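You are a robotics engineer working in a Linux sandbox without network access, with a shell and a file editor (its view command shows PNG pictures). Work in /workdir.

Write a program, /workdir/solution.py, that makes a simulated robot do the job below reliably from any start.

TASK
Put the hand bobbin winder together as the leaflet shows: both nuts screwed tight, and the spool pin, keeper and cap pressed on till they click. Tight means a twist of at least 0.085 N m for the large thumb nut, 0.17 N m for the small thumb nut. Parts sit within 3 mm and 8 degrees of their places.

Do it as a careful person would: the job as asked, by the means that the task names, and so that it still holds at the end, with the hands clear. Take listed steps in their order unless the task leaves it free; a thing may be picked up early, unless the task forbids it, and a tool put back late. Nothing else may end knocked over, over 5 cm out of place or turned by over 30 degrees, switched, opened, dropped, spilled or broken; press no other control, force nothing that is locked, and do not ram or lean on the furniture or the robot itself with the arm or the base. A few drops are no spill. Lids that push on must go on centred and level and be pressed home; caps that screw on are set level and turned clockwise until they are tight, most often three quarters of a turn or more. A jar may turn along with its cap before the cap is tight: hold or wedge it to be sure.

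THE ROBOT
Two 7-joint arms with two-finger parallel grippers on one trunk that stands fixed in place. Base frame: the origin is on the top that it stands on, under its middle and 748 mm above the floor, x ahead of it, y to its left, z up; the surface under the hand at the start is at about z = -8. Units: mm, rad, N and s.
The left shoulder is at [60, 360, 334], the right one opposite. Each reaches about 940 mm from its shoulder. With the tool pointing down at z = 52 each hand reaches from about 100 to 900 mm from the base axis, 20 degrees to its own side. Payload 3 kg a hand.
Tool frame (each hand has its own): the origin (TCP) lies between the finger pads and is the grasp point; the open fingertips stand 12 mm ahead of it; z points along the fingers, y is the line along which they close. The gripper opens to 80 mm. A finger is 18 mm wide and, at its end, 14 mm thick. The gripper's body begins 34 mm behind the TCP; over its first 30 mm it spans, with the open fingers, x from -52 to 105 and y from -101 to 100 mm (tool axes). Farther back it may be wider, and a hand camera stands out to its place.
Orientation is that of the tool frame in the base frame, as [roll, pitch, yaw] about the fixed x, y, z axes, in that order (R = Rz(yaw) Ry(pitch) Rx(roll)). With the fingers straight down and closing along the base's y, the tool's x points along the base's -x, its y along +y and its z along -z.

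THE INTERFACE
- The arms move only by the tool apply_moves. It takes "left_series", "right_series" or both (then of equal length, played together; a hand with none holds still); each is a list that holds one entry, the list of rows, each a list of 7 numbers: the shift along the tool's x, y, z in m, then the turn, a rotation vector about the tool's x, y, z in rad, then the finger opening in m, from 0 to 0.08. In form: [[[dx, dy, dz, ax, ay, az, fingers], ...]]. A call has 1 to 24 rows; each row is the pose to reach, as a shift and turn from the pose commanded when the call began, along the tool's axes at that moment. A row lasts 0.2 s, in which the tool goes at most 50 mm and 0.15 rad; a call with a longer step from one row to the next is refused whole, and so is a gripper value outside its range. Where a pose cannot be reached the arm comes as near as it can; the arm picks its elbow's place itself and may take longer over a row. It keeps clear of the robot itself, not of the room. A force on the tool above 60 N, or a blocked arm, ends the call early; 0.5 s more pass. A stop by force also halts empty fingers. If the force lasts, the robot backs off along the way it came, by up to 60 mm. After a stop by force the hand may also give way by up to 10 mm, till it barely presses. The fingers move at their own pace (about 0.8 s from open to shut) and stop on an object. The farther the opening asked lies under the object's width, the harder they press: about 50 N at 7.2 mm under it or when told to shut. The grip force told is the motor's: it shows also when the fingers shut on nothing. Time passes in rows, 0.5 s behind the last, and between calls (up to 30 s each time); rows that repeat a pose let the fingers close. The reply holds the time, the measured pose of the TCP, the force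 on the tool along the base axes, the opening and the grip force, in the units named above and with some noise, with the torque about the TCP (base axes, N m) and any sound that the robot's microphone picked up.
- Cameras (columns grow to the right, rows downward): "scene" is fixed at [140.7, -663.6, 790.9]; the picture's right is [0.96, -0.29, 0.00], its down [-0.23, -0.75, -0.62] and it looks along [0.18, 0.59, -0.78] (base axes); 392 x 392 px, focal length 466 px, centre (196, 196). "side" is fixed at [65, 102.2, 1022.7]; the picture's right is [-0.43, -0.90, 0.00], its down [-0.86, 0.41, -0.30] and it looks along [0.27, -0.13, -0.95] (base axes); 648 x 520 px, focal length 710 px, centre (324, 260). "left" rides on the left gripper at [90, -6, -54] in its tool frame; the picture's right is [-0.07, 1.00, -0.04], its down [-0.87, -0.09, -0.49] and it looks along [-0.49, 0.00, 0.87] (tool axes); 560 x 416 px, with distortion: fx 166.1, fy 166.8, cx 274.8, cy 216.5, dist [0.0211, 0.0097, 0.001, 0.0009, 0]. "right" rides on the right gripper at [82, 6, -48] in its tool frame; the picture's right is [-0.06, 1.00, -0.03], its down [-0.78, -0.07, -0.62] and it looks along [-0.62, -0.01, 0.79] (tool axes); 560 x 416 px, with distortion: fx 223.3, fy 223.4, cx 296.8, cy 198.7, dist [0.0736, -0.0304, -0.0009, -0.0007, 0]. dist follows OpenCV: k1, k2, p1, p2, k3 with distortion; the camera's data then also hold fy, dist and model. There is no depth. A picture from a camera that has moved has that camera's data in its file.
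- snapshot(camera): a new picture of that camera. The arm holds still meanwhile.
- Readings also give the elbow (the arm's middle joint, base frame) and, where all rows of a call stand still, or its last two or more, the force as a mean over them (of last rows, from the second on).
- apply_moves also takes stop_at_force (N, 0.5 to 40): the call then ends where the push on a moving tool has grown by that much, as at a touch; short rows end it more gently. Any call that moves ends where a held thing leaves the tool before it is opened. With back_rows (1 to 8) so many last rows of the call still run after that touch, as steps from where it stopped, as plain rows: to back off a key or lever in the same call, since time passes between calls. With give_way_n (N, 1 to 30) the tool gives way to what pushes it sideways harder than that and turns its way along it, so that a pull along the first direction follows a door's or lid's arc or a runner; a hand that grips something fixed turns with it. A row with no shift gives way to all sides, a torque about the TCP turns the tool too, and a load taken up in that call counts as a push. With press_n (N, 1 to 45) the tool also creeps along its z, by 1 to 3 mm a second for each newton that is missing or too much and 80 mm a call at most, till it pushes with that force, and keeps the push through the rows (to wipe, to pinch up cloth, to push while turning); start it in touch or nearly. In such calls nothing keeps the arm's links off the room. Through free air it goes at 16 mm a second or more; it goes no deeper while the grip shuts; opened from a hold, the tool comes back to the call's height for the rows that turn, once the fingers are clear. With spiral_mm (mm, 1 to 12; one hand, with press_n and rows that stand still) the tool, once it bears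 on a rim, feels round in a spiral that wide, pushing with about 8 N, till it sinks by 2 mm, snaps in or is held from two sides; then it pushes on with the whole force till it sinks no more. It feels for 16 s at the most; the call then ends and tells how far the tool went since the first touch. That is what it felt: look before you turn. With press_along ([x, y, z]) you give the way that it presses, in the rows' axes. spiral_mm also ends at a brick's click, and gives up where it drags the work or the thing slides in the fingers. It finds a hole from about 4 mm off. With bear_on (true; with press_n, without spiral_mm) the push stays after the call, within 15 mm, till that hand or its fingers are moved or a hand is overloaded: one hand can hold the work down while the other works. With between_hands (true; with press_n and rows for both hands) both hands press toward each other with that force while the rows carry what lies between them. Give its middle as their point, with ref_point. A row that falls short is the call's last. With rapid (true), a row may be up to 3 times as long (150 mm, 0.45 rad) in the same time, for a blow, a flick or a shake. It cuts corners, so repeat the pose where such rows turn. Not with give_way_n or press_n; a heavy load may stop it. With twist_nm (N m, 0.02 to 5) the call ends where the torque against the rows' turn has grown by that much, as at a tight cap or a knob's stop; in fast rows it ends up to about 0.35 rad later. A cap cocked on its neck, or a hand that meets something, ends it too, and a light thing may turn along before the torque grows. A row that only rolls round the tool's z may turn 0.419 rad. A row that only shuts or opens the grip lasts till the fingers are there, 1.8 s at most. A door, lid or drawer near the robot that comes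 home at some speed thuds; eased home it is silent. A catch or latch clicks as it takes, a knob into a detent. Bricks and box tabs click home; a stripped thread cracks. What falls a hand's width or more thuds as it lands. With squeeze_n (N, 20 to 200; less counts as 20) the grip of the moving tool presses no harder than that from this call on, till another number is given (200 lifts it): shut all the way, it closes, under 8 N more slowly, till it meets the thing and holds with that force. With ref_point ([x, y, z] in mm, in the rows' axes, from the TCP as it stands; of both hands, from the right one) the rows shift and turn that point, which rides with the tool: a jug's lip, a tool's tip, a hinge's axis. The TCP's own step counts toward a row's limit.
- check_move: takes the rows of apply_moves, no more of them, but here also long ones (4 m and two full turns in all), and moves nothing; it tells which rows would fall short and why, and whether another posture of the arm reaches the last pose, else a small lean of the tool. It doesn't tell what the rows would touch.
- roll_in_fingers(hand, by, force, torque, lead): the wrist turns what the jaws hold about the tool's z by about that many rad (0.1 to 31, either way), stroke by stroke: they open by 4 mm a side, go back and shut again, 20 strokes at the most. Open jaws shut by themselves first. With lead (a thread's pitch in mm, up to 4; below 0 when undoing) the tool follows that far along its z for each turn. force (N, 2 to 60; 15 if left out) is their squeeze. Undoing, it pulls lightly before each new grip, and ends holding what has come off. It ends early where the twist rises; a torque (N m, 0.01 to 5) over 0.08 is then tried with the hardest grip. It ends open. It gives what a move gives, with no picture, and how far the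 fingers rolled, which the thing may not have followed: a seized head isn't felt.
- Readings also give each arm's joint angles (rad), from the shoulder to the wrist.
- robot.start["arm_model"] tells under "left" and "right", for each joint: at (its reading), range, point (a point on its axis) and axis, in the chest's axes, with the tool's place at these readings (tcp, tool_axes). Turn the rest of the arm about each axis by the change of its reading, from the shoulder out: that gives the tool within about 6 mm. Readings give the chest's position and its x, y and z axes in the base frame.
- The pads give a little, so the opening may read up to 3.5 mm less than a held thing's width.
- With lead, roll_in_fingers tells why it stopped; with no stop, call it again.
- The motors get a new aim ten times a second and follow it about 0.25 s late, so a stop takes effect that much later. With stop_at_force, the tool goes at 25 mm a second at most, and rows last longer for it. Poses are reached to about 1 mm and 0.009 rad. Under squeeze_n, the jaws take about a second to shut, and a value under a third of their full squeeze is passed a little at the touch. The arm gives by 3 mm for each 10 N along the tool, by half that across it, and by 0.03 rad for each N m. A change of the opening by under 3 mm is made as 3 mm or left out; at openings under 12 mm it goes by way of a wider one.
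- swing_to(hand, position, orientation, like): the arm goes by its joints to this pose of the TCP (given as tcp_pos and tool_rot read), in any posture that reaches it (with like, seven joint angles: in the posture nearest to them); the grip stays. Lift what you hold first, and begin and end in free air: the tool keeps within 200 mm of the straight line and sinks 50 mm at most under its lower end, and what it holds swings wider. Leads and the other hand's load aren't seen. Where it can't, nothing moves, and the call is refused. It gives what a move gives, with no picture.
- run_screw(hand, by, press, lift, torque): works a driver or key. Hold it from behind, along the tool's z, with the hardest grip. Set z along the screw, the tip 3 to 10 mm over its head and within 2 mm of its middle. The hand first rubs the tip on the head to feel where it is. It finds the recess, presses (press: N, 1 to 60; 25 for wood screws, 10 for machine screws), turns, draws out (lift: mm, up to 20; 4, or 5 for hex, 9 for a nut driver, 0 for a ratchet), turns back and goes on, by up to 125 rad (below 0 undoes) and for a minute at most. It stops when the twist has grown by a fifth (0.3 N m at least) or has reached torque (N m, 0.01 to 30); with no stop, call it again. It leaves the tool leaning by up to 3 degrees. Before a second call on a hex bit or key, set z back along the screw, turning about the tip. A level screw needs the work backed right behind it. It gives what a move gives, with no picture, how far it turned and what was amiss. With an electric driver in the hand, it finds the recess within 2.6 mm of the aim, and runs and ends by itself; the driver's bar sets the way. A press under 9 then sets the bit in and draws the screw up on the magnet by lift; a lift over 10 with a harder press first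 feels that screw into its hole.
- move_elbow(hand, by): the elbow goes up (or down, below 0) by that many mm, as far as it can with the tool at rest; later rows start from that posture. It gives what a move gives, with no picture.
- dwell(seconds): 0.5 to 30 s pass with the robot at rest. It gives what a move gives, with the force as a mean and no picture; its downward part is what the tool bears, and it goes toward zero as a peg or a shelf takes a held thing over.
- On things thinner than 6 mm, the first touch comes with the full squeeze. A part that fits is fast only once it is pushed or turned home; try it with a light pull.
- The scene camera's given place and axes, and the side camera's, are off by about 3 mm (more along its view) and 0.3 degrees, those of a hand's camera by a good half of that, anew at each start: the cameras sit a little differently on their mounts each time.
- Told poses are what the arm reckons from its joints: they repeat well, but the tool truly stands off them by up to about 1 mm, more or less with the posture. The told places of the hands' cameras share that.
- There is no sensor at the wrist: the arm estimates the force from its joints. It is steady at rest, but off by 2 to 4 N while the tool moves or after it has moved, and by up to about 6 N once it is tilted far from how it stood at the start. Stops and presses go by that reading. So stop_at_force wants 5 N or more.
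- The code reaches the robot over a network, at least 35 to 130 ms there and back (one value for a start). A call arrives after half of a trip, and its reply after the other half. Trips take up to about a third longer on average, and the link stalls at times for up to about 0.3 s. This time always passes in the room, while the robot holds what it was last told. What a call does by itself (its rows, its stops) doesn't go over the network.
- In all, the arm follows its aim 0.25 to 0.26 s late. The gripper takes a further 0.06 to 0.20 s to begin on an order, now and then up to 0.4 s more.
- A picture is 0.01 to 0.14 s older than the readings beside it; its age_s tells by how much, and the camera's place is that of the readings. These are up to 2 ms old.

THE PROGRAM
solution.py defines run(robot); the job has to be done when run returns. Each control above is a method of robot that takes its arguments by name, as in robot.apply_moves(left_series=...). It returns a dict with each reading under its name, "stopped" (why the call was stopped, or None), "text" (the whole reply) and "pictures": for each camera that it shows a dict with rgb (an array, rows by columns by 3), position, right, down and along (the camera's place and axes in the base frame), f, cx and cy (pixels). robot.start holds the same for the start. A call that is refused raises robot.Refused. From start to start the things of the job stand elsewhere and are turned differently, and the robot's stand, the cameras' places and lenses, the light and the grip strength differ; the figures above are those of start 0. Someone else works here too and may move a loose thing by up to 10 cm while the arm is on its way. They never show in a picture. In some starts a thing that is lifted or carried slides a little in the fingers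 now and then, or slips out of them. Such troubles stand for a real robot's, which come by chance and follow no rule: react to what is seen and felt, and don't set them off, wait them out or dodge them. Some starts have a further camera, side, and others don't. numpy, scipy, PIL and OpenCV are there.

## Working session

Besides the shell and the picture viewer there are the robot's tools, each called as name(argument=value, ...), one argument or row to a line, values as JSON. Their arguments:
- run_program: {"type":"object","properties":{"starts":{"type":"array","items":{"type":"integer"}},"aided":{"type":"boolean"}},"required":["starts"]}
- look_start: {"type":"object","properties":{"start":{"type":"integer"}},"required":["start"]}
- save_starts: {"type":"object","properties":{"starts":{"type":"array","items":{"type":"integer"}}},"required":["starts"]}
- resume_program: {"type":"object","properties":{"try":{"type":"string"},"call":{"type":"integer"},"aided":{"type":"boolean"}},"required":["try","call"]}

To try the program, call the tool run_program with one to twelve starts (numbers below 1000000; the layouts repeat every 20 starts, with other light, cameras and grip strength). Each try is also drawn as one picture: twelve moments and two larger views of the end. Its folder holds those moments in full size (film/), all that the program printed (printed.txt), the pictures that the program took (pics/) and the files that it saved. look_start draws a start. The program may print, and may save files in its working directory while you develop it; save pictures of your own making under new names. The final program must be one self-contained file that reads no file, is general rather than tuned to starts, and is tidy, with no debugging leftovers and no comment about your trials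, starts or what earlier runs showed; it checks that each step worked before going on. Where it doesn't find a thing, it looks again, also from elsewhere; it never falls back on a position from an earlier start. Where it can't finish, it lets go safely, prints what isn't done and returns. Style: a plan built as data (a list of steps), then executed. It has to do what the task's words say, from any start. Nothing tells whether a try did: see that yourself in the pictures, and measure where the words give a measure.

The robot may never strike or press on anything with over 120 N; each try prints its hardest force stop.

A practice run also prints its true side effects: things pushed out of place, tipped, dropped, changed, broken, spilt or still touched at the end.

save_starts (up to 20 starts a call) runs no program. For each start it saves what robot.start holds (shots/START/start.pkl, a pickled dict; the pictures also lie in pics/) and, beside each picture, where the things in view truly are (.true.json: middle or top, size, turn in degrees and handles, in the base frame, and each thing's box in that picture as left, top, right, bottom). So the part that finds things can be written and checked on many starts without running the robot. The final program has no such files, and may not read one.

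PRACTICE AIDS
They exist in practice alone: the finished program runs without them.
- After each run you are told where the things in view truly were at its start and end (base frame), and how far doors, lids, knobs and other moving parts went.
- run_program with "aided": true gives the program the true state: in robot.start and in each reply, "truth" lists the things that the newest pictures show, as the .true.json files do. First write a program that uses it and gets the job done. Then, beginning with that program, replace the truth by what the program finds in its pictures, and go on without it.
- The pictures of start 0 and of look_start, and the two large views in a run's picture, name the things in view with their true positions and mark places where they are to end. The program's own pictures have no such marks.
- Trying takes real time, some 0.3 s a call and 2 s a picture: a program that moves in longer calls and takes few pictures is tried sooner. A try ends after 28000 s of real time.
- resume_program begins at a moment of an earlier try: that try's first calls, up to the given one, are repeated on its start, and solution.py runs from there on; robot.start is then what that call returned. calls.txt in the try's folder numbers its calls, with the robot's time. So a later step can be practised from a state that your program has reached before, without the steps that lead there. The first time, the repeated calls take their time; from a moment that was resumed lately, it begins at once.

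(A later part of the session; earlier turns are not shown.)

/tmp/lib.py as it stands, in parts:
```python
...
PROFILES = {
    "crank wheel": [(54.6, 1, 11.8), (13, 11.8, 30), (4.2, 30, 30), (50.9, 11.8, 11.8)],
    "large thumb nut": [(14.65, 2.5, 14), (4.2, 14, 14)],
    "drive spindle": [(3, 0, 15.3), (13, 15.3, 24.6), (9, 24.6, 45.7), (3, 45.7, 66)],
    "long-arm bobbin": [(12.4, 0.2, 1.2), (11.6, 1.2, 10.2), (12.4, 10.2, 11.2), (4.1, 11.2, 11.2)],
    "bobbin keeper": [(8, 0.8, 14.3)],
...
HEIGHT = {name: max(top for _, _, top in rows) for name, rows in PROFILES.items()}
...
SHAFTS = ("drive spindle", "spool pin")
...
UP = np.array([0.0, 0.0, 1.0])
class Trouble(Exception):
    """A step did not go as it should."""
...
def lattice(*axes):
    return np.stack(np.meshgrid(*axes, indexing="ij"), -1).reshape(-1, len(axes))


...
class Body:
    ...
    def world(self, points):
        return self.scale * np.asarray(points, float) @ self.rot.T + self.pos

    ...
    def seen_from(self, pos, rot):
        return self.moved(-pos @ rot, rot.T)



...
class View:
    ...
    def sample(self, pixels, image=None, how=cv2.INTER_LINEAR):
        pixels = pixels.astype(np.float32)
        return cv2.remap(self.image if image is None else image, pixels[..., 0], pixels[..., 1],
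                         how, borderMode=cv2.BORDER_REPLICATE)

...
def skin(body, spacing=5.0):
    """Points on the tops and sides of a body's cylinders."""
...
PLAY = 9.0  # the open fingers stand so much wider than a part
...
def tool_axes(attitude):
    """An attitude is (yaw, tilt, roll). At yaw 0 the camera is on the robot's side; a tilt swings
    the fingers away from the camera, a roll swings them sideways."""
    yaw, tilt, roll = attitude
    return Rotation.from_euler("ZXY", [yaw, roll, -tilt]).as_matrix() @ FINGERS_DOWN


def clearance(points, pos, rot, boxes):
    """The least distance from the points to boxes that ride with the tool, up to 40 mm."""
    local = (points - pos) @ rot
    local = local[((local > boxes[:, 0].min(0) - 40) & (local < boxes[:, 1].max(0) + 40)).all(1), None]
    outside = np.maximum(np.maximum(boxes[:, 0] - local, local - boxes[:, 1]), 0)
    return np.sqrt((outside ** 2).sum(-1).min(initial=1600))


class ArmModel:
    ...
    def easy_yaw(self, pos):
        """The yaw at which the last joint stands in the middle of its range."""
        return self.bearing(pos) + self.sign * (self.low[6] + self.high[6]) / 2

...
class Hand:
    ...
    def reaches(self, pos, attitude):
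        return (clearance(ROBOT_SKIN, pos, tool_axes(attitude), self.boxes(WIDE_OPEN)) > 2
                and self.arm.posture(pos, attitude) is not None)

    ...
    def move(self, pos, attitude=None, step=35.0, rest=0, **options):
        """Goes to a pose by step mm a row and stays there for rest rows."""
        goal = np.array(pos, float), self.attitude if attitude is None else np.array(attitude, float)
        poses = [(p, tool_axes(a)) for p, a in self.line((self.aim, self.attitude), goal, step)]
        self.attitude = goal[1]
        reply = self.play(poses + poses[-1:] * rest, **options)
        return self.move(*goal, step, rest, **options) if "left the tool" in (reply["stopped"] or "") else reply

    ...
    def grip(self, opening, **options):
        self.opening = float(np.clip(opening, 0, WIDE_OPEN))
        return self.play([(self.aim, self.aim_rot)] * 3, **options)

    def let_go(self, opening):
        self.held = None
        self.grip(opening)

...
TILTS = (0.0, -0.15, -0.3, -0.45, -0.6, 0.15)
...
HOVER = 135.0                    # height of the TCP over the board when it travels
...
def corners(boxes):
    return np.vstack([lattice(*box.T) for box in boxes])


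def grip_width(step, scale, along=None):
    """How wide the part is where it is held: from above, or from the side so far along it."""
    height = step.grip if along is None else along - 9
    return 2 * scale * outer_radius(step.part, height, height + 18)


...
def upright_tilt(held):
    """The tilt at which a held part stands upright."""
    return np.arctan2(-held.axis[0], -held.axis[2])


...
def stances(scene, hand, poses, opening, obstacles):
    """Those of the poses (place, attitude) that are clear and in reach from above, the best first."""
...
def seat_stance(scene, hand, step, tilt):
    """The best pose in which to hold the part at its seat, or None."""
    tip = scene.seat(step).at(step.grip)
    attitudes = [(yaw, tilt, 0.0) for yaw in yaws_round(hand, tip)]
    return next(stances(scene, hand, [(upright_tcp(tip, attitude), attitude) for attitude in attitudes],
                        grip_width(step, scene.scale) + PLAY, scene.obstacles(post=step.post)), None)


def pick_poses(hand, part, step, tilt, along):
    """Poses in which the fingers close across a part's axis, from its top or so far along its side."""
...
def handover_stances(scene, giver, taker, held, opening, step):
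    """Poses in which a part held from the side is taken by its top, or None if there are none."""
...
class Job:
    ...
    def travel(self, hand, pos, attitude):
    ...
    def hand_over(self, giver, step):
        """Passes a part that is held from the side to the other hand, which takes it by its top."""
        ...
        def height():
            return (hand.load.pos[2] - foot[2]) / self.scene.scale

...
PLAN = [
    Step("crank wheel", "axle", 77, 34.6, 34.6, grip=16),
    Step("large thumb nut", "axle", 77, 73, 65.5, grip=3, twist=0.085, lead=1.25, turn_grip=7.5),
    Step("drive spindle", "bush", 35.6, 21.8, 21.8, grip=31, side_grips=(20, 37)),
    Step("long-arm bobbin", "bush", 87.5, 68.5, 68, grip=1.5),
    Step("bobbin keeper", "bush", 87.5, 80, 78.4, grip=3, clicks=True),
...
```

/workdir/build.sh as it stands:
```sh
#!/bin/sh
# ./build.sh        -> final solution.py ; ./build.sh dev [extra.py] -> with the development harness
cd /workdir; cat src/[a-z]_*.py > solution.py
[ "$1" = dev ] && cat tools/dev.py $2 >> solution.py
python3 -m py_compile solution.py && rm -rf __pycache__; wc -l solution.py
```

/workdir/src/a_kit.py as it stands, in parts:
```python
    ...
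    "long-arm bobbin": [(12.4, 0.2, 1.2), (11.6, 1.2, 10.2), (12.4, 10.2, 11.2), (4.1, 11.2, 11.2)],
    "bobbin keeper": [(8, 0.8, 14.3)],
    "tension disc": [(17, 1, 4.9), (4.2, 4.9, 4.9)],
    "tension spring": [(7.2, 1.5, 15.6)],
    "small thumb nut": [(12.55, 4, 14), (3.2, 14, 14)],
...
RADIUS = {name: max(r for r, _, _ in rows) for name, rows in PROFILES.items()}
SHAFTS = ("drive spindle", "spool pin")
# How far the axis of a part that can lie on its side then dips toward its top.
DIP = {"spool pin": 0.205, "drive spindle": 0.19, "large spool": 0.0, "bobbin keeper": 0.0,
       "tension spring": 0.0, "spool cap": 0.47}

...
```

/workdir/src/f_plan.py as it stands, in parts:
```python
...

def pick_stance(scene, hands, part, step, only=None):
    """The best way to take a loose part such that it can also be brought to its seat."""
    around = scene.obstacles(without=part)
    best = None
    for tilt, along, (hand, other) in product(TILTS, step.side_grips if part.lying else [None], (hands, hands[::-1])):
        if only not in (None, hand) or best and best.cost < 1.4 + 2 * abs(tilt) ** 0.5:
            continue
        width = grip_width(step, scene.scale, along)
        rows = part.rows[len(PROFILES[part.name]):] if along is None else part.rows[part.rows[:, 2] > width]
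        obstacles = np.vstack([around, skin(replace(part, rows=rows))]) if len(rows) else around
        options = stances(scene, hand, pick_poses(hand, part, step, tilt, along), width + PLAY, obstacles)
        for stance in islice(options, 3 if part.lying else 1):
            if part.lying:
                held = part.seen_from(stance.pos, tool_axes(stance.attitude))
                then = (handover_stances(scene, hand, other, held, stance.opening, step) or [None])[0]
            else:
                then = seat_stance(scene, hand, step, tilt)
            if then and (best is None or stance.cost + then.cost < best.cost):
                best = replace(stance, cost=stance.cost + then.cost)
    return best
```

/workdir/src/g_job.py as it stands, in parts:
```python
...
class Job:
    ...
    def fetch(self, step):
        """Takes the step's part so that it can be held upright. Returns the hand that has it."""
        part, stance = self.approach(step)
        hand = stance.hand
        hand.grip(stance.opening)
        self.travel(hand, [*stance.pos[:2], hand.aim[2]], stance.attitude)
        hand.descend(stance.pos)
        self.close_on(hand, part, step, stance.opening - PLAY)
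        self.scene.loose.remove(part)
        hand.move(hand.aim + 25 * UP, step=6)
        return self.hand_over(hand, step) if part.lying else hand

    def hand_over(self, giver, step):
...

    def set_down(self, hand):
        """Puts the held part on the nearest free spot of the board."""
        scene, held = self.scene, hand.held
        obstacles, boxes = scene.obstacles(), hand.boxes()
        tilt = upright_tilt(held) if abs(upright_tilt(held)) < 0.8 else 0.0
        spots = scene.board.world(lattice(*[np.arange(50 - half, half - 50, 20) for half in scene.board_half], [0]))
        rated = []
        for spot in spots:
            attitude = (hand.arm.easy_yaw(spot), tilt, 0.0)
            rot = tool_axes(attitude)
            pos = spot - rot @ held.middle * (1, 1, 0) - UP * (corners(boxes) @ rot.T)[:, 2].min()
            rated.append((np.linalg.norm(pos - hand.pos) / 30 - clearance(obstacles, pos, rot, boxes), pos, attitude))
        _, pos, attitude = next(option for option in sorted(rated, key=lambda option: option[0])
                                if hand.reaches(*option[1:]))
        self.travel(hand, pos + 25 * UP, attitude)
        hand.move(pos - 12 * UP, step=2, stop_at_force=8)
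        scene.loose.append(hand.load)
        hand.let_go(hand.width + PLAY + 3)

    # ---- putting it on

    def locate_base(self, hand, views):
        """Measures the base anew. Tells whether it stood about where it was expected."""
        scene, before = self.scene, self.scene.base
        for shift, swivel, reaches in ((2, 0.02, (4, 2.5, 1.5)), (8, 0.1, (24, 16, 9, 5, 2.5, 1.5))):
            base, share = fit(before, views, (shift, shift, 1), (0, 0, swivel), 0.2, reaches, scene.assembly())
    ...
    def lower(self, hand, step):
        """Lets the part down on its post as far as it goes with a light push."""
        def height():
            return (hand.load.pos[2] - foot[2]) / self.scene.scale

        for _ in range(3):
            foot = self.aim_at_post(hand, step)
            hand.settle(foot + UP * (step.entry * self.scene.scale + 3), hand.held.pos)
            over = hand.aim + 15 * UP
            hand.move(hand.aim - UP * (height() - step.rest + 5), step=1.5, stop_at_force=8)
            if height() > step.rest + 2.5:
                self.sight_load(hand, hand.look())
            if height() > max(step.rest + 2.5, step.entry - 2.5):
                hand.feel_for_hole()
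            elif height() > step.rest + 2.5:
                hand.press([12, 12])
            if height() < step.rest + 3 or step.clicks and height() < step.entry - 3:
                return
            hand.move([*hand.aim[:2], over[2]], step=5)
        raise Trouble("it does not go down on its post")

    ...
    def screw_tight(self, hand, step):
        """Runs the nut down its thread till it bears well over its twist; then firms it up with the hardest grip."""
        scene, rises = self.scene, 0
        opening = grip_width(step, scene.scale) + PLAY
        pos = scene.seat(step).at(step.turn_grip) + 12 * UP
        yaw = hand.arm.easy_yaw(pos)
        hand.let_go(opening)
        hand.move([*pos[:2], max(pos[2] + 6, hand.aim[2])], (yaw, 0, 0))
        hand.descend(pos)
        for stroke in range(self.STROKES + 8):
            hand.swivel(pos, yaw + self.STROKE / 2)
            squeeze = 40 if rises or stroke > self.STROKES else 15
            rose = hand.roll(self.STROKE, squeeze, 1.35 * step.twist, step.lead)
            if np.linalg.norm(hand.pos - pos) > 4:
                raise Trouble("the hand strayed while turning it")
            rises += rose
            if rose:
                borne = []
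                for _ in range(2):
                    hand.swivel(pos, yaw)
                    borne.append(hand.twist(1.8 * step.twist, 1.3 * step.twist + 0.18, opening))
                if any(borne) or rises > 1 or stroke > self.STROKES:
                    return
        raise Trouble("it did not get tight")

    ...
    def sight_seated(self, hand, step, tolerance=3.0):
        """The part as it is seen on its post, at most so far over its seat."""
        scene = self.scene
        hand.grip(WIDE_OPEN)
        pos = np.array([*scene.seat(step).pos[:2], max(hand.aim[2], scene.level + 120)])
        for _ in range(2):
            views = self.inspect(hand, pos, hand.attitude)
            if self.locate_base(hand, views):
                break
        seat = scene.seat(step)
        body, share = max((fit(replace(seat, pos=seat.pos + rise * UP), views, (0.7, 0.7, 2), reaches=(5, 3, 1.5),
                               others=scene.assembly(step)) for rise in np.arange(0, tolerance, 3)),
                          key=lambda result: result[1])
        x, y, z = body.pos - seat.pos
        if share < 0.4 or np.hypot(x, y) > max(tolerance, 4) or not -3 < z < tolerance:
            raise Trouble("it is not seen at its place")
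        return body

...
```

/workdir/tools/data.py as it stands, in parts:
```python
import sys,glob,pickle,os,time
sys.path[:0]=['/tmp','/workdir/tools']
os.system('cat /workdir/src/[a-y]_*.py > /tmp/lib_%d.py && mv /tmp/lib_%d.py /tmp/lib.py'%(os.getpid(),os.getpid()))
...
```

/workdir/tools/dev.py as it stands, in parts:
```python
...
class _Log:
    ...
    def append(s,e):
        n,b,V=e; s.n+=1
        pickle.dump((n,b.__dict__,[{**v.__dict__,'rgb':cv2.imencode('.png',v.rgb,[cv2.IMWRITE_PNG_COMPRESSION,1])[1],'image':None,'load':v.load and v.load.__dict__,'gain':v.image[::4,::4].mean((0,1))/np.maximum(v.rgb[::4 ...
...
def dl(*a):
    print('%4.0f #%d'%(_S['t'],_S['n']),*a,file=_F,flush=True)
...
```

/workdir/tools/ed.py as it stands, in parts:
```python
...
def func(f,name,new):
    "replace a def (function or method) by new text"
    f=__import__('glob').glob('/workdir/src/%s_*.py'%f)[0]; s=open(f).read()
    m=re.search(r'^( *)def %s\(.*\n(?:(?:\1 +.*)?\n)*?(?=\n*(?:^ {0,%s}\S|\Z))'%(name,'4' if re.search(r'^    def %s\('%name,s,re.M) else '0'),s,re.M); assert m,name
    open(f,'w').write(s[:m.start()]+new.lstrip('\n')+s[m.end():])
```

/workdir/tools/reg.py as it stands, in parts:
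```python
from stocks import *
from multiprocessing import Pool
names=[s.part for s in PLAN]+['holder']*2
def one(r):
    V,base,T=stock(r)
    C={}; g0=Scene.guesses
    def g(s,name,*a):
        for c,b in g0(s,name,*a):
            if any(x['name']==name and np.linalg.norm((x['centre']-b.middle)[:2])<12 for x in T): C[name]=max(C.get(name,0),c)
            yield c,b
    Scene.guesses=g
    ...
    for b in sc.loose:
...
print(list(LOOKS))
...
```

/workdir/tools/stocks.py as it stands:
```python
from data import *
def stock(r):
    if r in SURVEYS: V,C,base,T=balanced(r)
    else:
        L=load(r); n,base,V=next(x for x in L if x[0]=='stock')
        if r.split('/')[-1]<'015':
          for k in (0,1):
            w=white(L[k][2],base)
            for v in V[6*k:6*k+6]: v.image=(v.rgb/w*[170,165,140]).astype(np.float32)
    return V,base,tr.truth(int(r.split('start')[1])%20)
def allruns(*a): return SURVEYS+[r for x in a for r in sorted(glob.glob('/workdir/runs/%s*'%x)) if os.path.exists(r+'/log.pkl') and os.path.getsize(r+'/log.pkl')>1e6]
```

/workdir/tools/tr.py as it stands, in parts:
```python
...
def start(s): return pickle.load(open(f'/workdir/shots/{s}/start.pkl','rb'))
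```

```bash
cd /workdir && python3 - <<'E'
import sys,re,glob
sys.path.insert(0,'/workdir/tools'); from ed import *
sub('a','"tension spring": [(7.2, 1.5, 15.6)],','"tension spring": [(7.2, 1.5, 15.6), (5.6, 15.6, 15.6)],')
sub('a','"bobbin keeper": [(8, 0.8, 14.3)],','"bobbin keeper": [(3.1, 0.8, 0.8), (8, 0.8, 14.3)],')
sub('a','''DIP = {"spool pin": 0.205, "drive spindle": 0.19, "large spool": 0.0, "bobbin keeper": 0.0,
       "tension spring": 0.0, "spool cap": 0.47}''','''DIP = {"spool pin": 0.205, "drive spindle": 0.19, "spool cap": 0.47, "large spool": 0.0, "bobbin keeper": 0.0,
       "tension spring": 0.0, "long-arm bobbin": 0.0, "large thumb nut": 0.0, "small thumb nut": 0.0}''')
sub('a','''SHAFTS = ("drive spindle", "spool pin")
''','''SHAFTS = ("drive spindle", "spool pin")
LONG = (*SHAFTS, "large spool")  # long enough for two hands
''')
sub('g','if np.linalg.norm(hand.pos - pos) > 4:','if np.linalg.norm(hand.pos - pos) > 6.5:')
sub('g','(height() - step.rest + 5), step=1.5','(height() - step.rest + 12), step=1.5')
sub('g','if height() < step.rest + 3 or step.clicks and height() < step.entry - 3:','if height() < np.clip(step.entry - 3, step.rest + 3, step.rest + 8):')
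sub('g','if share < 0.4 or np.hypot(x, y)','if share < 0.45 or np.hypot(x, y)')
sub('f','''ROLLS =''','''TIPPING = (-0.7, 0.3)            # the farthest that a hand can tilt just over the board
ROLLS =''')
func('f','pick_stance','''
def onward_cost(scene, stance, other, part, step):
    """How awkward it is to go on with a part that was taken in this way."""
    held = part.seen_from(stance.pos, tool_axes(stance.attitude))
    if not part.lying:
        then = seat_stance(scene, stance.hand, step, upright_tilt(held))
    elif part.name in LONG:
        then = (handover_stances(scene, stance.hand, other, held, stance.opening, step) or [None])[0]
    else:
        return 0.0 if upright_tilt(held) * stance.attitude[1] < 0 else np.inf
    return then.cost if then else np.inf


def pick_stance(scene, hands, part, step, only=None):
    """The best way to take a loose part such that it can also be brought to its seat, or else be stood up."""
    around, best, least = scene.obstacles(without=part), None, np.inf
    tilts = TIPPING if part.lying and part.name not in LONG else TILTS
    places = (step.side_grips or [HEIGHT[part.name] / 2]) if part.lying else [None]
    for tilt, along, (hand, other) in product(tilts, places, (hands, hands[::-1])):
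        if only not in (None, hand) or least < 1.4 + 2 * abs(tilt) ** 0.5:
            continue
        width = grip_width(step, scene.scale, along)
        rows = part.rows[len(PROFILES[part.name]):] if along is None else part.rows[part.rows[:, 2] > width]
        obstacles = np.vstack([around, skin(replace(part, rows=rows))]) if len(rows) else around
        options = stances(scene, hand, pick_poses(hand, part, step, tilt, along), width + PLAY, obstacles)
        for stance in islice(options, 3 if part.lying else 1):
            cost = stance.cost + onward_cost(scene, stance, other, part, step)
            if cost < least:
                best, least = replace(stance, cost=cost), cost
    return best
''')
sub('g','''        return self.hand_over(hand, step) if part.lying else hand
''','''        if part.lying and part.name not in LONG:
            raise Trouble("it lay on its side and has to be stood up first")
        return self.hand_over(hand, step) if part.lying else hand
''')
func('g','set_down','''
    def set_down(self, hand):
        """Puts the held part on the nearest free spot of the board; a short one so that it tips on its foot."""
        scene, held = self.scene, hand.held
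        obstacles, boxes = scene.obstacles(), hand.boxes()
        lying = held.name in LONG and abs(upright_tilt(held)) > 0.8
        tilt = 0.0 if lying else np.clip(upright_tilt(held), *TIPPING)
        spots = scene.board.world(lattice(*[np.arange(50 - half, half - 50, 20) for half in scene.board_half], [0]))
        rated = []
        for spot in spots:
            attitude = (hand.arm.easy_yaw(spot), tilt, 0.0)
            rot = tool_axes(attitude)
            pos = spot - rot @ held.middle * (1, 1, 0) - UP * (corners(boxes) @ rot.T)[:, 2].min()
            rated.append((np.linalg.norm(pos - hand.pos) / 30 - clearance(obstacles, pos, rot, boxes), pos, attitude))
        for _, pos, attitude in sorted(rated, key=lambda option: option[0]):
            if hand.reaches(pos, attitude) and hand.reaches(pos + HOVER * UP, attitude):
                break
        else:
            raise Trouble("there is no place to put it")
        self.travel(hand, pos + 25 * UP, attitude)
        hand.move(pos - 12 * UP, step=2, stop_at_force=8)
        part = hand.load
        scene.loose.append(part if lying else replace(part, pos=[*part.pos[:2], scene.level], rot=np.eye(3)))
        hand.let_go(hand.width + PLAY + 3)
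''')
E
cat > tools/x_drop.py <<'E'

# stress test: lets parts fall on the way
import random
_lower=Job.lower; _dropped=set()
def lower(job,hand,step):
    k=PLAN.index(step)
    if k in _S['which'] and k not in _dropped:
        _dropped.add(k); R=_S['rng']
        st=seat_stance(job.scene,hand,step,upright_tilt(hand.held)); t=R.random()**2*0.8
        p=hand.aim+t*(st.pos-hand.aim); p[2]=job.scene.level+(HOVER+20 if t>0.15 else R.uniform(70,135))+(step.grip if step.part in LONG else 0)*0.6
        a=hand.attitude+t*(st.attitude-hand.attitude)
        if _S['tip']: a[1]=-1.0; a[0]=hand.arm.easy_yaw(p); p[2]=max(p[2],job.scene.level+130)
        job.travel(hand,p,a); hand.held=None; hand.grip(hand.width+PLAY+10); job.hands[0].robot.dwell(seconds=2)
        r=hand.robot.snapshot(camera=hand.side)
        dl('DROP',step.part,p,[(np.array(t['centre']).round(),t['tilt']) for t in r['truth'] if t['name']==step.part])
        raise Trouble('dropped on purpose')
    return _lower(job,hand,step)
Job.lower=lower
_run0=_run
def _run(robot):
    R=_S['rng']=random.Random(int(robot.start['pictures']['scene']['rgb'].sum())); _S['tip']=R.random()<TIP
    _S['which']=R.sample(range(int(_S['tip']),12),5 if _S['tip'] else 7); dl('PLANNED',_S['tip'],sorted(_S['which']))
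    _run0(robot)
TIP=0.4
E
./build.sh dev tools/x_drop.py; timeout 500 ./py 029 < tools/reg.py
```

```text
1673 solution.py
['crank wheel', 'long-arm bobbin', 'spool cap', 'bobbin keeper', 'small thumb nut', 'large spool', 'tension disc', 'large thumb nut', 'spool pin', 'drive spindle', 'tension spring', 'holder']
029_start72 14 [('spool pin', 7, True)]  [-1. 96.] 17 75 73 47 85 44 83 82 59 42 71 64
029_start73 14 []  [-1. 96.] 17 65 78 71 73 52 73 83 68 56 67 60
029_start74 14 [('spool pin', 11, True)]  [-2. 96.] 19 84 69 71 74 54 41 64 74  0 77 62
029_start75 14 []  [-2. 97.] 18 76 52 48 68 46 47 80 34 53 70 65
029_start76 14 []  [-0. 96.] 17 60 59 65 63 60 73 73 60 42 78 46
029_start77 14 []  [ 0. 96.] 17 65 68 69 66 63 56 66 72 46 71 55
029_start88 14 []  [-1. 96.] 16 80 77 49 78 76 72 79 76 44 76 68
029_start89 14 []  [-2. 97.] 17 79 61 59 74 66 54 75 67 57 75 73
```

run_program(
  starts=[100,101,102,103,106,107,110,111],
  aided=true,
)

```text
start 100: the program ran to its end; ended at 939 s after 513 calls; force stops 0; side effects: handwinder spindle was dropped, not set down; picture: runs/030_start100/film.png
truly, at the start (base frame, mm): crank wheel middle [407.0, -228.0, 18.0], turned -138.0 degrees; drive spindle middle [514.0, 28.0, 32.0], turned 117.0 degrees; long-arm bobbin middle [313.0, 327.0, 6.0], turned -178.0 degrees; tension disc middle [390.0, 201.0, 14.0], turned -95.0 degrees; tension disc middle [398.0, 266.0, 14.0], turned -110.0 degrees; tension spring middle [371.0, -394.0, 8.0], turned 97.0 degrees; large spool middle [463.0, 53.0, 30.0], turned -29.0 degrees; large thumb nut middle [296.0, -402.0, 8.0], turned 39.0 degrees; bobbin keeper middle [321.0, 147.0, 8.0], turned 4.0 degrees; small thumb nut middle [305.0, -222.0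, 8.0], turned -100.0 degrees; spool pin middle [543.0, 221.0, 7.0], turned -71.0 degrees; spool cap middle [442.0, -393.0, 9.0], turned 42.0 degrees; bobbin winder leaflet middle [636.0, -60.0, 124.0], turned -97.0 degrees; project board middle [363.0, -39.0, 5.0], turned -96.0 degrees; winder base middle [331.0, -35.0, 37.0], turned -96.0 degrees
truly, at the end (base frame, mm): crank wheel middle [329.0, -82.0, 51.0], turned -103.0 degrees; drive spindle middle [441.0, 1.0, 11.0], turned -12.0 degrees; long-arm bobbin middle [313.0, 327.0, 6.0], turned -178.0 degrees; tension disc middle [390.0, 201.0, 14.0], turned -95.0 degrees; tension disc middle [398.0, 266.0, 14.0], turned -110.0 degrees; tension spring middle [371.0, -394.0, 8.0], turned 97.0 degrees; large spool middle [463.0, 53.0, 30.0], turned -29.0 degrees; large thumb nut middle [329.0, -82.0, 68.0], turned -29.0 degrees; bobbin keeper middle [320.0, 147.0, 8.0], turned 4.0 degrees; small thumb nut middle [305.0, -222.0, 8.0], turned -100.0 degrees; spool pin middle [542.0, 221.0, 7.0], turned -71.0 degrees; spool cap middle [442.0, -393.0, 9.0], turned 42.0 degrees
large thumb nut: dropped on purpose
drive spindle: dropped on purpose
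drive spindle: no hand can get at it
drive spindle: no hand can get at it
drive spindle: no hand can get at it
drive spindle: no hand can get at it
drive spindle: no hand can get at it
drive spindle: no hand can get at it
Stopped: the drive spindle could not be put on. Not done: drive spindle, long-arm bobbin, bobbin keeper, tension disc, tension disc, tension spring, small thumb nut, spool pin, large spool, spool cap
confirmed 2 real 1178 cpu 72 mem 259

start 101: the program ran to its end; ended at 1772 s after 1026 calls; force stops 0; side effects: handwinder disc1 was dropped, not set down; picture: runs/030_start101/film.png
truly, at the start (base frame, mm): crank wheel middle [388.0, -160.0, 22.0], turned -123.0 degrees; drive spindle middle [441.0, -33.0, 36.0], turned 71.0 degrees; long-arm bobbin middle [290.0, -308.0, 10.0], turned -60.0 degrees; tension disc middle [308.0, 297.0, 19.0], turned 102.0 degrees; tension disc middle [306.0, 362.0, 19.0], turned -69.0 degrees; tension spring middle [430.0, 345.0, 13.0], turned 110.0 degrees; large spool middle [427.0, 208.0, 34.0], turned 139.0 degrees; large thumb nut middle [306.0, -142.0, 12.0], turned -10.0 degrees; bobbin keeper middle [496.0, -318.0, 3.0], turned 2.0 degrees; small thumb nut middle [416.0, 403.0, 12.0], turned -81.0 degrees; spool pin middle [332.0, 470.0, 13.0], turned 82.0 degrees; spool cap middle [346.0, -308.0, 13.0], turned -11.0 degrees; bobbin winder leaflet middle [580.0, 117.0, 128.0], turned -88.0 degrees; project board middle [318.0, 56.0, 9.0], turned -88.0 degrees
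truly, at the end (base frame, mm): crank wheel middle [291.0, 9.0, 55.0], turned -128.0 degrees; drive spindle middle [262.0, 65.0, 56.0], turned -18.0 degrees; long-arm bobbin middle [261.0, 65.0, 72.0], turned 12.0 degrees; tension disc middle [281.0, 221.0, 7.0], turned 112.0 degrees; tension disc middle [252.0, 128.0, 40.0], turned 6.0 degrees; tension spring middle [286.0, -157.0, 12.0], turned -93.0 degrees; large spool middle [428.0, 208.0, 34.0], turned 139.0 degrees; large thumb nut middle [291.0, 9.0, 72.0], turned -73.0 degrees; bobbin keeper middle [262.0, 65.0, 85.0], turned 107.0 degrees; small thumb nut middle [416.0, 403.0, 12.0], turned -81.0 degrees; spool pin middle [330.0, 470.0, 13.0], turned 112.0 degrees; spool cap middle [346.0, -308.0, 13.0], turned -11.0 degrees; laundry tub middle [555.0, -840.0, 33.0], turned -84.0 degrees
crank wheel: dropped on purpose
drive spindle: dropped on purpose
tension disc: dropped on purpose
tension disc: dropped on purpose
tension spring: dropped on purpose
tension spring: the hand met something on its way down
tension spring: it does not go down on its post
tension spring: no hand can get at it
tension spring: no hand can get at it
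tension spring: no hand can get at it
tension spring: no hand can get at it
Stopped: the tension spring could not be put on. Not done: tension spring, small thumb nut, spool pin, large spool, spool cap
confirmed 7 real 2131 cpu 106 mem 269

start 102: the program ran to its end; ended at 2541 s after 1413 calls; force stops 0; side effects: handwinder pin was dropped, not set down; picture: runs/030_start102/film.png
truly, at the start (base frame, mm): crank wheel middle [474.0, -138.0, 23.0], turned -55.0 degrees; drive spindle middle [492.0, -25.0, 37.0], turned -103.0 degrees; long-arm bobbin middle [486.0, 387.0, 11.0], turned -70.0 degrees; tension disc middle [378.0, 292.0, 19.0], turned -72.0 degrees; tension disc middle [374.0, 358.0, 19.0], turned 99.0 degrees; tension spring middle [531.0, -349.0, 13.0], turned -40.0 degrees; large spool middle [494.0, 267.0, 35.0], turned -94.0 degrees; large thumb nut middle [376.0, -320.0, 12.0], turned -124.0 degrees; bobbin keeper middle [378.0, 401.0, 13.0], turned -17.0 degrees; small thumb nut middle [529.0, -262.0, 12.0], turned -28.0 degrees; spool pin middle [296.0, 396.0, 18.0], turned 162.0 degrees; spool cap middle [460.0, -294.0, 14.0], turned 40.0 degrees; bobbin winder leaflet middle [667.0, 80.0, 129.0], turned -86.0 degrees; winder base middle [362.0, 43.0, 42.0], turned -86.0 degrees; project board middle [395.0, 46.0, 10.0], turned -86.0 degrees
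truly, at the end (base frame, mm): crank wheel middle [369.0, -4.0, 56.0], turned 138.0 degrees; drive spindle middle [337.0, 53.0, 58.0], turned -2.0 degrees; long-arm bobbin middle [337.0, 53.0, 74.0], turned -45.0 degrees; tension disc middle [324.0, 116.0, 41.0], turned -9.0 degrees; tension disc middle [323.0, 117.0, 46.0], turned 171.0 degrees; tension spring middle [323.0, 116.0, 56.0], turned -26.0 degrees; large spool middle [494.0, 267.0, 35.0], turned -94.0 degrees; large thumb nut middle [369.0, -4.0, 75.0], turned -154.0 degrees; bobbin keeper middle [337.0, 53.0, 87.0], turned -11.0 degrees; small thumb nut middle [323.0, 116.0, 70.0], turned -16.0 degrees; spool pin middle [407.0, -73.0, 44.0], turned -93.0 degrees; spool cap middle [460.0, -294.0, 14.0], turned 40.0 degrees
crank wheel: dropped on purpose
large thumb nut: dropped on purpose
drive spindle: dropped on purpose
long-arm bobbin: dropped on purpose
tension disc: dropped on purpose
tension spring: dropped on purpose
spool pin: dropped on purpose
spool pin: it was not found
spool pin: it was not found
spool pin: it was not found
spool pin: it was not found
spool pin: it was not found
spool pin: it was not found
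Stopped: the spool pin could not be put on. Not done: spool pin, large spool, spool cap
confirmed 9 real 3023 cpu 127 mem 260

start 103: the program ran to its end; ended at 2363 s after 1281 calls; force stops 0; side effects: handwinder pin was dropped, not set down; picture: runs/030_start103/film.png
truly, at the start (base frame, mm): crank wheel middle [396.0, -235.0, 28.0], turned -110.0 degrees; drive spindle middle [400.0, 64.0, 42.0], turned -28.0 degrees; long-arm bobbin middle [293.0, 361.0, 15.0], turned 29.0 degrees; tension disc middle [333.0, 253.0, 24.0], turned -84.0 degrees; tension disc middle [333.0, 321.0, 24.0], turned -83.0 degrees; tension spring middle [278.0, 192.0, 17.0], turned 71.0 degrees; large spool middle [470.0, 1.0, 40.0], turned -23.0 degrees; large thumb nut middle [502.0, -258.0, 7.0], turned 18.0 degrees; bobbin keeper middle [497.0, -304.0, 7.0], turned 105.0 degrees; small thumb nut middle [286.0, -172.0, 16.0], turned 51.0 degrees; spool pin middle [472.0, 370.0, 16.0], turned -174.0 degrees; spool cap middle [342.0, -365.0, 18.0], turned -14.0 degrees; bobbin winder leaflet middle [605.0, -1.0, 133.0], turned -91.0 degrees; project board middle [330.0, 2.0, 14.0], turned -91.0 degrees; winder base middle [296.0, 3.0, 47.0], turned -91.0 degrees
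truly, at the end (base frame, mm): crank wheel middle [299.0, -46.0, 61.0], turned -56.0 degrees; drive spindle middle [272.0, 15.0, 63.0], turned 1.0 degrees; long-arm bobbin middle [272.0, 14.0, 80.0], turned -14.0 degrees; tension disc middle [264.0, 81.0, 46.0], turned -13.0 degrees; tension disc middle [264.0, 81.0, 51.0], turned -61.0 degrees; tension spring middle [264.0, 80.0, 61.0], turned 57.0 degrees; large spool middle [471.0, 1.0, 40.0], turned -23.0 degrees; large thumb nut middle [299.0, -46.0, 80.0], turned -66.0 degrees; bobbin keeper middle [272.0, 15.0, 93.0], turned 140.0 degrees; small thumb nut middle [264.0, 80.0, 75.0], turned -100.0 degrees; spool pin middle [400.0, 213.0, 48.0], turned 142.0 degrees; spool cap middle [342.0, -364.0, 18.0], turned -14.0 degrees; laundry tub middle [520.0, -905.0, 38.0], turned -87.0 degrees
large thumb nut: dropped on purpose
drive spindle: dropped on purpose
long-arm bobbin: dropped on purpose
tension disc: the left arm fell short of its goal
small thumb nut: dropped on purpose
spool pin: dropped on purpose
spool pin: it was not found
spool pin: it was not found
spool pin: it was not found
spool pin: it was not found
spool pin: it was not found
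spool pin: it was not found
Stopped: the spool pin could not be put on. Not done: spool pin, large spool, spool cap
confirmed 9 real 2950 cpu 132 mem 261

start 106: the program ran to its end; ended at 2515 s after 1442 calls; force stops 0; side effects: handwinder pin was dropped, not set down; picture: runs/030_start106/film.png
truly, at the start (base frame, mm): crank wheel middle [454.0, -252.0, 24.0], turned -55.0 degrees; drive spindle middle [494.0, 57.0, 37.0], turned 119.0 degrees; long-arm bobbin middle [451.0, -396.0, 11.0], turned 31.0 degrees; tension disc middle [350.0, 210.0, 20.0], turned -93.0 degrees; tension disc middle [343.0, 276.0, 20.0], turned 77.0 degrees; tension spring middle [477.0, -323.0, 14.0], turned -148.0 degrees; large spool middle [443.0, 35.0, 35.0], turned 171.0 degrees; large thumb nut middle [498.0, -406.0, 13.0], turned -148.0 degrees; bobbin keeper middle [277.0, 304.0, 13.0], turned -153.0 degrees; small thumb nut middle [491.0, 228.0, 13.0], turned 37.0 degrees; spool pin middle [454.0, 347.0, 18.0], turned 66.0 degrees; spool cap middle [320.0, -345.0, 14.0], turned -33.0 degrees; bobbin winder leaflet middle [636.0, 6.0, 129.0], turned -84.0 degrees; project board middle [375.0, -35.0, 10.0], turned -84.0 degrees; winder base middle [342.0, -39.0, 43.0], turned -84.0 degrees
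truly, at the end (base frame, mm): crank wheel middle [350.0, -85.0, 57.0], turned 134.0 degrees; drive spindle middle [317.0, -29.0, 58.0], turned 74.0 degrees; long-arm bobbin middle [318.0, -30.0, 75.0], turned 111.0 degrees; tension disc middle [303.0, 34.0, 42.0], turned -62.0 degrees; tension disc middle [303.0, 33.0, 46.0], turned 46.0 degrees; tension spring middle [302.0, 34.0, 56.0], turned -139.0 degrees; large spool middle [443.0, 35.0, 35.0], turned 171.0 degrees; large thumb nut middle [351.0, -85.0, 75.0], turned -123.0 degrees; bobbin keeper middle [317.0, -29.0, 88.0], turned -176.0 degrees; small thumb nut middle [302.0, 34.0, 70.0], turned 23.0 degrees; spool pin middle [392.0, 153.0, 44.0], turned 72.0 degrees; spool cap middle [320.0, -345.0, 14.0], turned -33.0 degrees
truly, parts that move: door lever turns from 0 (shut) to 40 (open) degrees: -0 at the start, -0 to -0 on the way, -0 at the end
crank wheel: dropped on purpose
bobbin keeper: dropped on purpose
bobbin keeper: it is not seen at its place
tension disc: dropped on purpose
tension disc: dropped on purpose
tension disc: it is not seen at its place
tension disc: it is not seen at its place
tension spring: dropped on purpose
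spool pin: dropped on purpose
spool pin: it was not found
spool pin: it was not found
spool pin: it was not found
spool pin: it was not found
spool pin: it was not found
spool pin: it was not found
Stopped: the spool pin could not be put on. Not done: spool pin, large spool, spool cap
confirmed 9 real 3051 cpu 140 mem 270

start 107: the program ran to its end; ended at 107 s after 66 calls; force stops 0; side effects: none; picture: runs/030_start107/film.png
truly, at the start (base frame, mm): crank wheel middle [444.0, -250.0, 21.0], turned 76.0 degrees; drive spindle middle [405.0, 71.0, 35.0], turned 154.0 degrees; long-arm bobbin middle [409.0, -423.0, 8.0], turned 113.0 degrees; tension disc middle [386.0, 180.0, 17.0], turned -111.0 degrees; tension disc middle [392.0, 248.0, 17.0], turned -101.0 degrees; tension spring middle [304.0, 162.0, 11.0], turned 122.0 degrees; large spool middle [483.0, -86.0, 33.0], turned 102.0 degrees; large thumb nut middle [315.0, -231.0, 10.0], turned 68.0 degrees; bobbin keeper middle [286.0, -394.0, 10.0], turned -145.0 degrees; small thumb nut middle [512.0, 257.0, 10.0], turned -131.0 degrees; spool pin middle [349.0, 337.0, 12.0], turned 105.0 degrees; spool cap middle [339.0, -449.0, 11.0], turned 61.0 degrees; bobbin winder leaflet middle [638.0, -95.0, 126.0], turned -95.0 degrees; project board middle [364.0, -72.0, 7.0], turned -95.0 degrees; winder base middle [330.0, -69.0, 41.0], turned -95.0 degrees
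truly, at the end (base frame, mm): crank wheel middle [444.0, -250.0, 21.0], turned 76.0 degrees; drive spindle middle [405.0, 71.0, 35.0], turned 154.0 degrees; long-arm bobbin middle [409.0, -423.0, 8.0], turned 113.0 degrees; tension disc middle [386.0, 180.0, 17.0], turned -111.0 degrees; tension disc middle [392.0, 248.0, 17.0], turned -101.0 degrees; tension spring middle [304.0, 162.0, 11.0], turned 122.0 degrees; large spool middle [483.0, -86.0, 33.0], turned 102.0 degrees; large thumb nut middle [315.0, -231.0, 10.0], turned 68.0 degrees; bobbin keeper middle [286.0, -394.0, 10.0], turned -145.0 degrees; small thumb nut middle [512.0, 257.0, 10.0], turned -131.0 degrees; spool pin middle [349.0, 337.0, 12.0], turned 105.0 degrees; spool cap middle [339.0, -449.0, 11.0], turned 61.0 degrees; winder base middle [330.0, -69.0, 41.0], turned -95.0 degrees; project board middle [364.0, -72.0, 7.0], turned -95.0 degrees; bobbin winder leaflet middle [638.0, -95.0, 126.0], turned -95.0 degrees
Stopped: the winder's base could not be measured. Not done: crank wheel, large thumb nut, drive spindle, long-arm bobbin, bobbin keeper, tension disc, tension disc, tension spring, small thumb nut, spool pin, large spool, spool cap
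confirmed 0 real 122 cpu 6 mem 189

start 110: the program ran to its end; ended at 1892 s after 1055 calls; force stops 0; side effects: none; picture: runs/030_start110/film.png
truly, at the start (base frame, mm): crank wheel middle [428.0, -258.0, 18.0], turned -70.0 degrees; drive spindle middle [502.0, 132.0, 32.0], turned 60.0 degrees; long-arm bobbin middle [307.0, 242.0, 5.0], turned -109.0 degrees; tension disc middle [368.0, 196.0, 14.0], turned -75.0 degrees; tension disc middle [363.0, 262.0, 14.0], turned -92.0 degrees; tension spring middle [512.0, 225.0, 8.0], turned -18.0 degrees; large spool middle [467.0, 14.0, 30.0], turned 50.0 degrees; large thumb nut middle [535.0, -255.0, 7.0], turned -171.0 degrees; bobbin keeper middle [327.0, -261.0, 7.0], turned -94.0 degrees; small thumb nut middle [482.0, -383.0, 7.0], turned 10.0 degrees; spool pin middle [414.0, 370.0, 9.0], turned 97.0 degrees; spool cap middle [547.0, -390.0, 8.0], turned -91.0 degrees; bobbin winder leaflet middle [662.0, -28.0, 123.0], turned -85.0 degrees; project board middle [388.0, -50.0, 4.0], turned -85.0 degrees; winder base middle [355.0, -53.0, 37.0], turned -85.0 degrees
truly, at the end (base frame, mm): crank wheel middle [363.0, -100.0, 51.0], turned -89.0 degrees; drive spindle middle [331.0, -44.0, 52.0], turned 31.0 degrees; long-arm bobbin middle [331.0, -44.0, 69.0], turned -53.0 degrees; tension disc middle [317.0, 21.0, 36.0], turned -77.0 degrees; tension disc middle [318.0, 20.0, 40.0], turned -17.0 degrees; tension spring middle [317.0, 20.0, 50.0], turned -63.0 degrees; large spool middle [555.0, -55.0, 13.0], turned 5.0 degrees; large thumb nut middle [363.0, -100.0, 69.0], turned 101.0 degrees; bobbin keeper middle [331.0, -44.0, 82.0], turned -10.0 degrees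; small thumb nut middle [317.0, 20.0, 65.0], turned -47.0 degrees; spool pin middle [381.0, 30.0, 68.0], turned 81.0 degrees; spool cap middle [548.0, -389.0, 8.0], turned -91.0 degrees; door lever middle [733.0, 862.0, 271.0], turned to -0.0 degrees (shut 0.0, open 40.0)
truly, parts that move: door lever turns from 0 (shut) to 40 (open) degrees: -0 at the start, -0 to -0 on the way, -0 at the end
large thumb nut: dropped on purpose
large thumb nut: it is not seen at its place
long-arm bobbin: the right arm fell short of its goal
small thumb nut: dropped on purpose
large spool: dropped on purpose
large spool: no hand can get at it
large spool: no hand can get at it
large spool: no hand can get at it
large spool: no hand can get at it
large spool: no hand can get at it
large spool: no hand can get at it
Stopped: the large spool could not be put on. Not done: large spool, spool cap
confirmed 10 real 2695 cpu 88 mem 259

start 111: the program ran to its end; ended at 723 s after 444 calls; force stops 0; side effects: handwinder wheel was dropped, not set down; picture: runs/030_start111/film.png
truly, at the start (base frame, mm): crank wheel middle [437.0, -206.0, 17.0], turned 68.0 degrees; drive spindle middle [385.0, 155.0, 31.0], turned -146.0 degrees; long-arm bobbin middle [414.0, 263.0, 5.0], turned 30.0 degrees; tension disc middle [371.0, 246.0, 14.0], turned 111.0 degrees; tension disc middle [369.0, 312.0, 14.0], turned 108.0 degrees; tension spring middle [379.0, 377.0, 8.0], turned -132.0 degrees; large spool middle [488.0, 100.0, 29.0], turned 63.0 degrees; large thumb nut middle [469.0, -389.0, 7.0], turned 128.0 degrees; bobbin keeper middle [511.0, -378.0, 7.0], turned 20.0 degrees; small thumb nut middle [293.0, -149.0, 7.0], turned 106.0 degrees; spool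 pin middle [481.0, 356.0, 12.0], turned -21.0 degrees; spool cap middle [309.0, -342.0, 8.0], turned -139.0 degrees; bobbin winder leaflet middle [650.0, 6.0, 123.0], turned -89.0 degrees; project board middle [375.0, 1.0, 4.0], turned -89.0 degrees; winder base middle [342.0, 0.0, 37.0], turned -89.0 degrees
truly, at the end (base frame, mm): crank wheel middle [401.0, -150.0, 28.0], turned 78.0 degrees; drive spindle middle [385.0, 155.0, 31.0], turned -146.0 degrees; long-arm bobbin middle [414.0, 263.0, 5.0], turned 30.0 degrees; tension disc middle [371.0, 246.0, 14.0], turned 111.0 degrees; tension disc middle [369.0, 312.0, 14.0], turned 108.0 degrees; tension spring middle [379.0, 377.0, 8.0], turned -132.0 degrees; large spool middle [488.0, 100.0, 29.0], turned 63.0 degrees; large thumb nut middle [469.0, -389.0, 7.0], turned 128.0 degrees; bobbin keeper middle [511.0, -378.0, 7.0], turned 20.0 degrees; small thumb nut middle [293.0, -149.0, 7.0], turned 106.0 degrees; spool pin middle [481.0, 356.0, 12.0], turned -21.0 degrees; spool cap middle [309.0, -342.0, 8.0], turned -139.0 degrees
crank wheel: dropped on purpose
crank wheel: it was not found
crank wheel: it was not found
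crank wheel: it was not found
crank wheel: it was not found
crank wheel: it was not found
crank wheel: it was not found
Stopped: the crank wheel could not be put on. Not done: crank wheel, large thumb nut, drive spindle, long-arm bobbin, bobbin keeper, tension disc, tension disc, tension spring, small thumb nut, spool pin, large spool, spool cap
confirmed 0 real 658 cpu 44 mem 258
```

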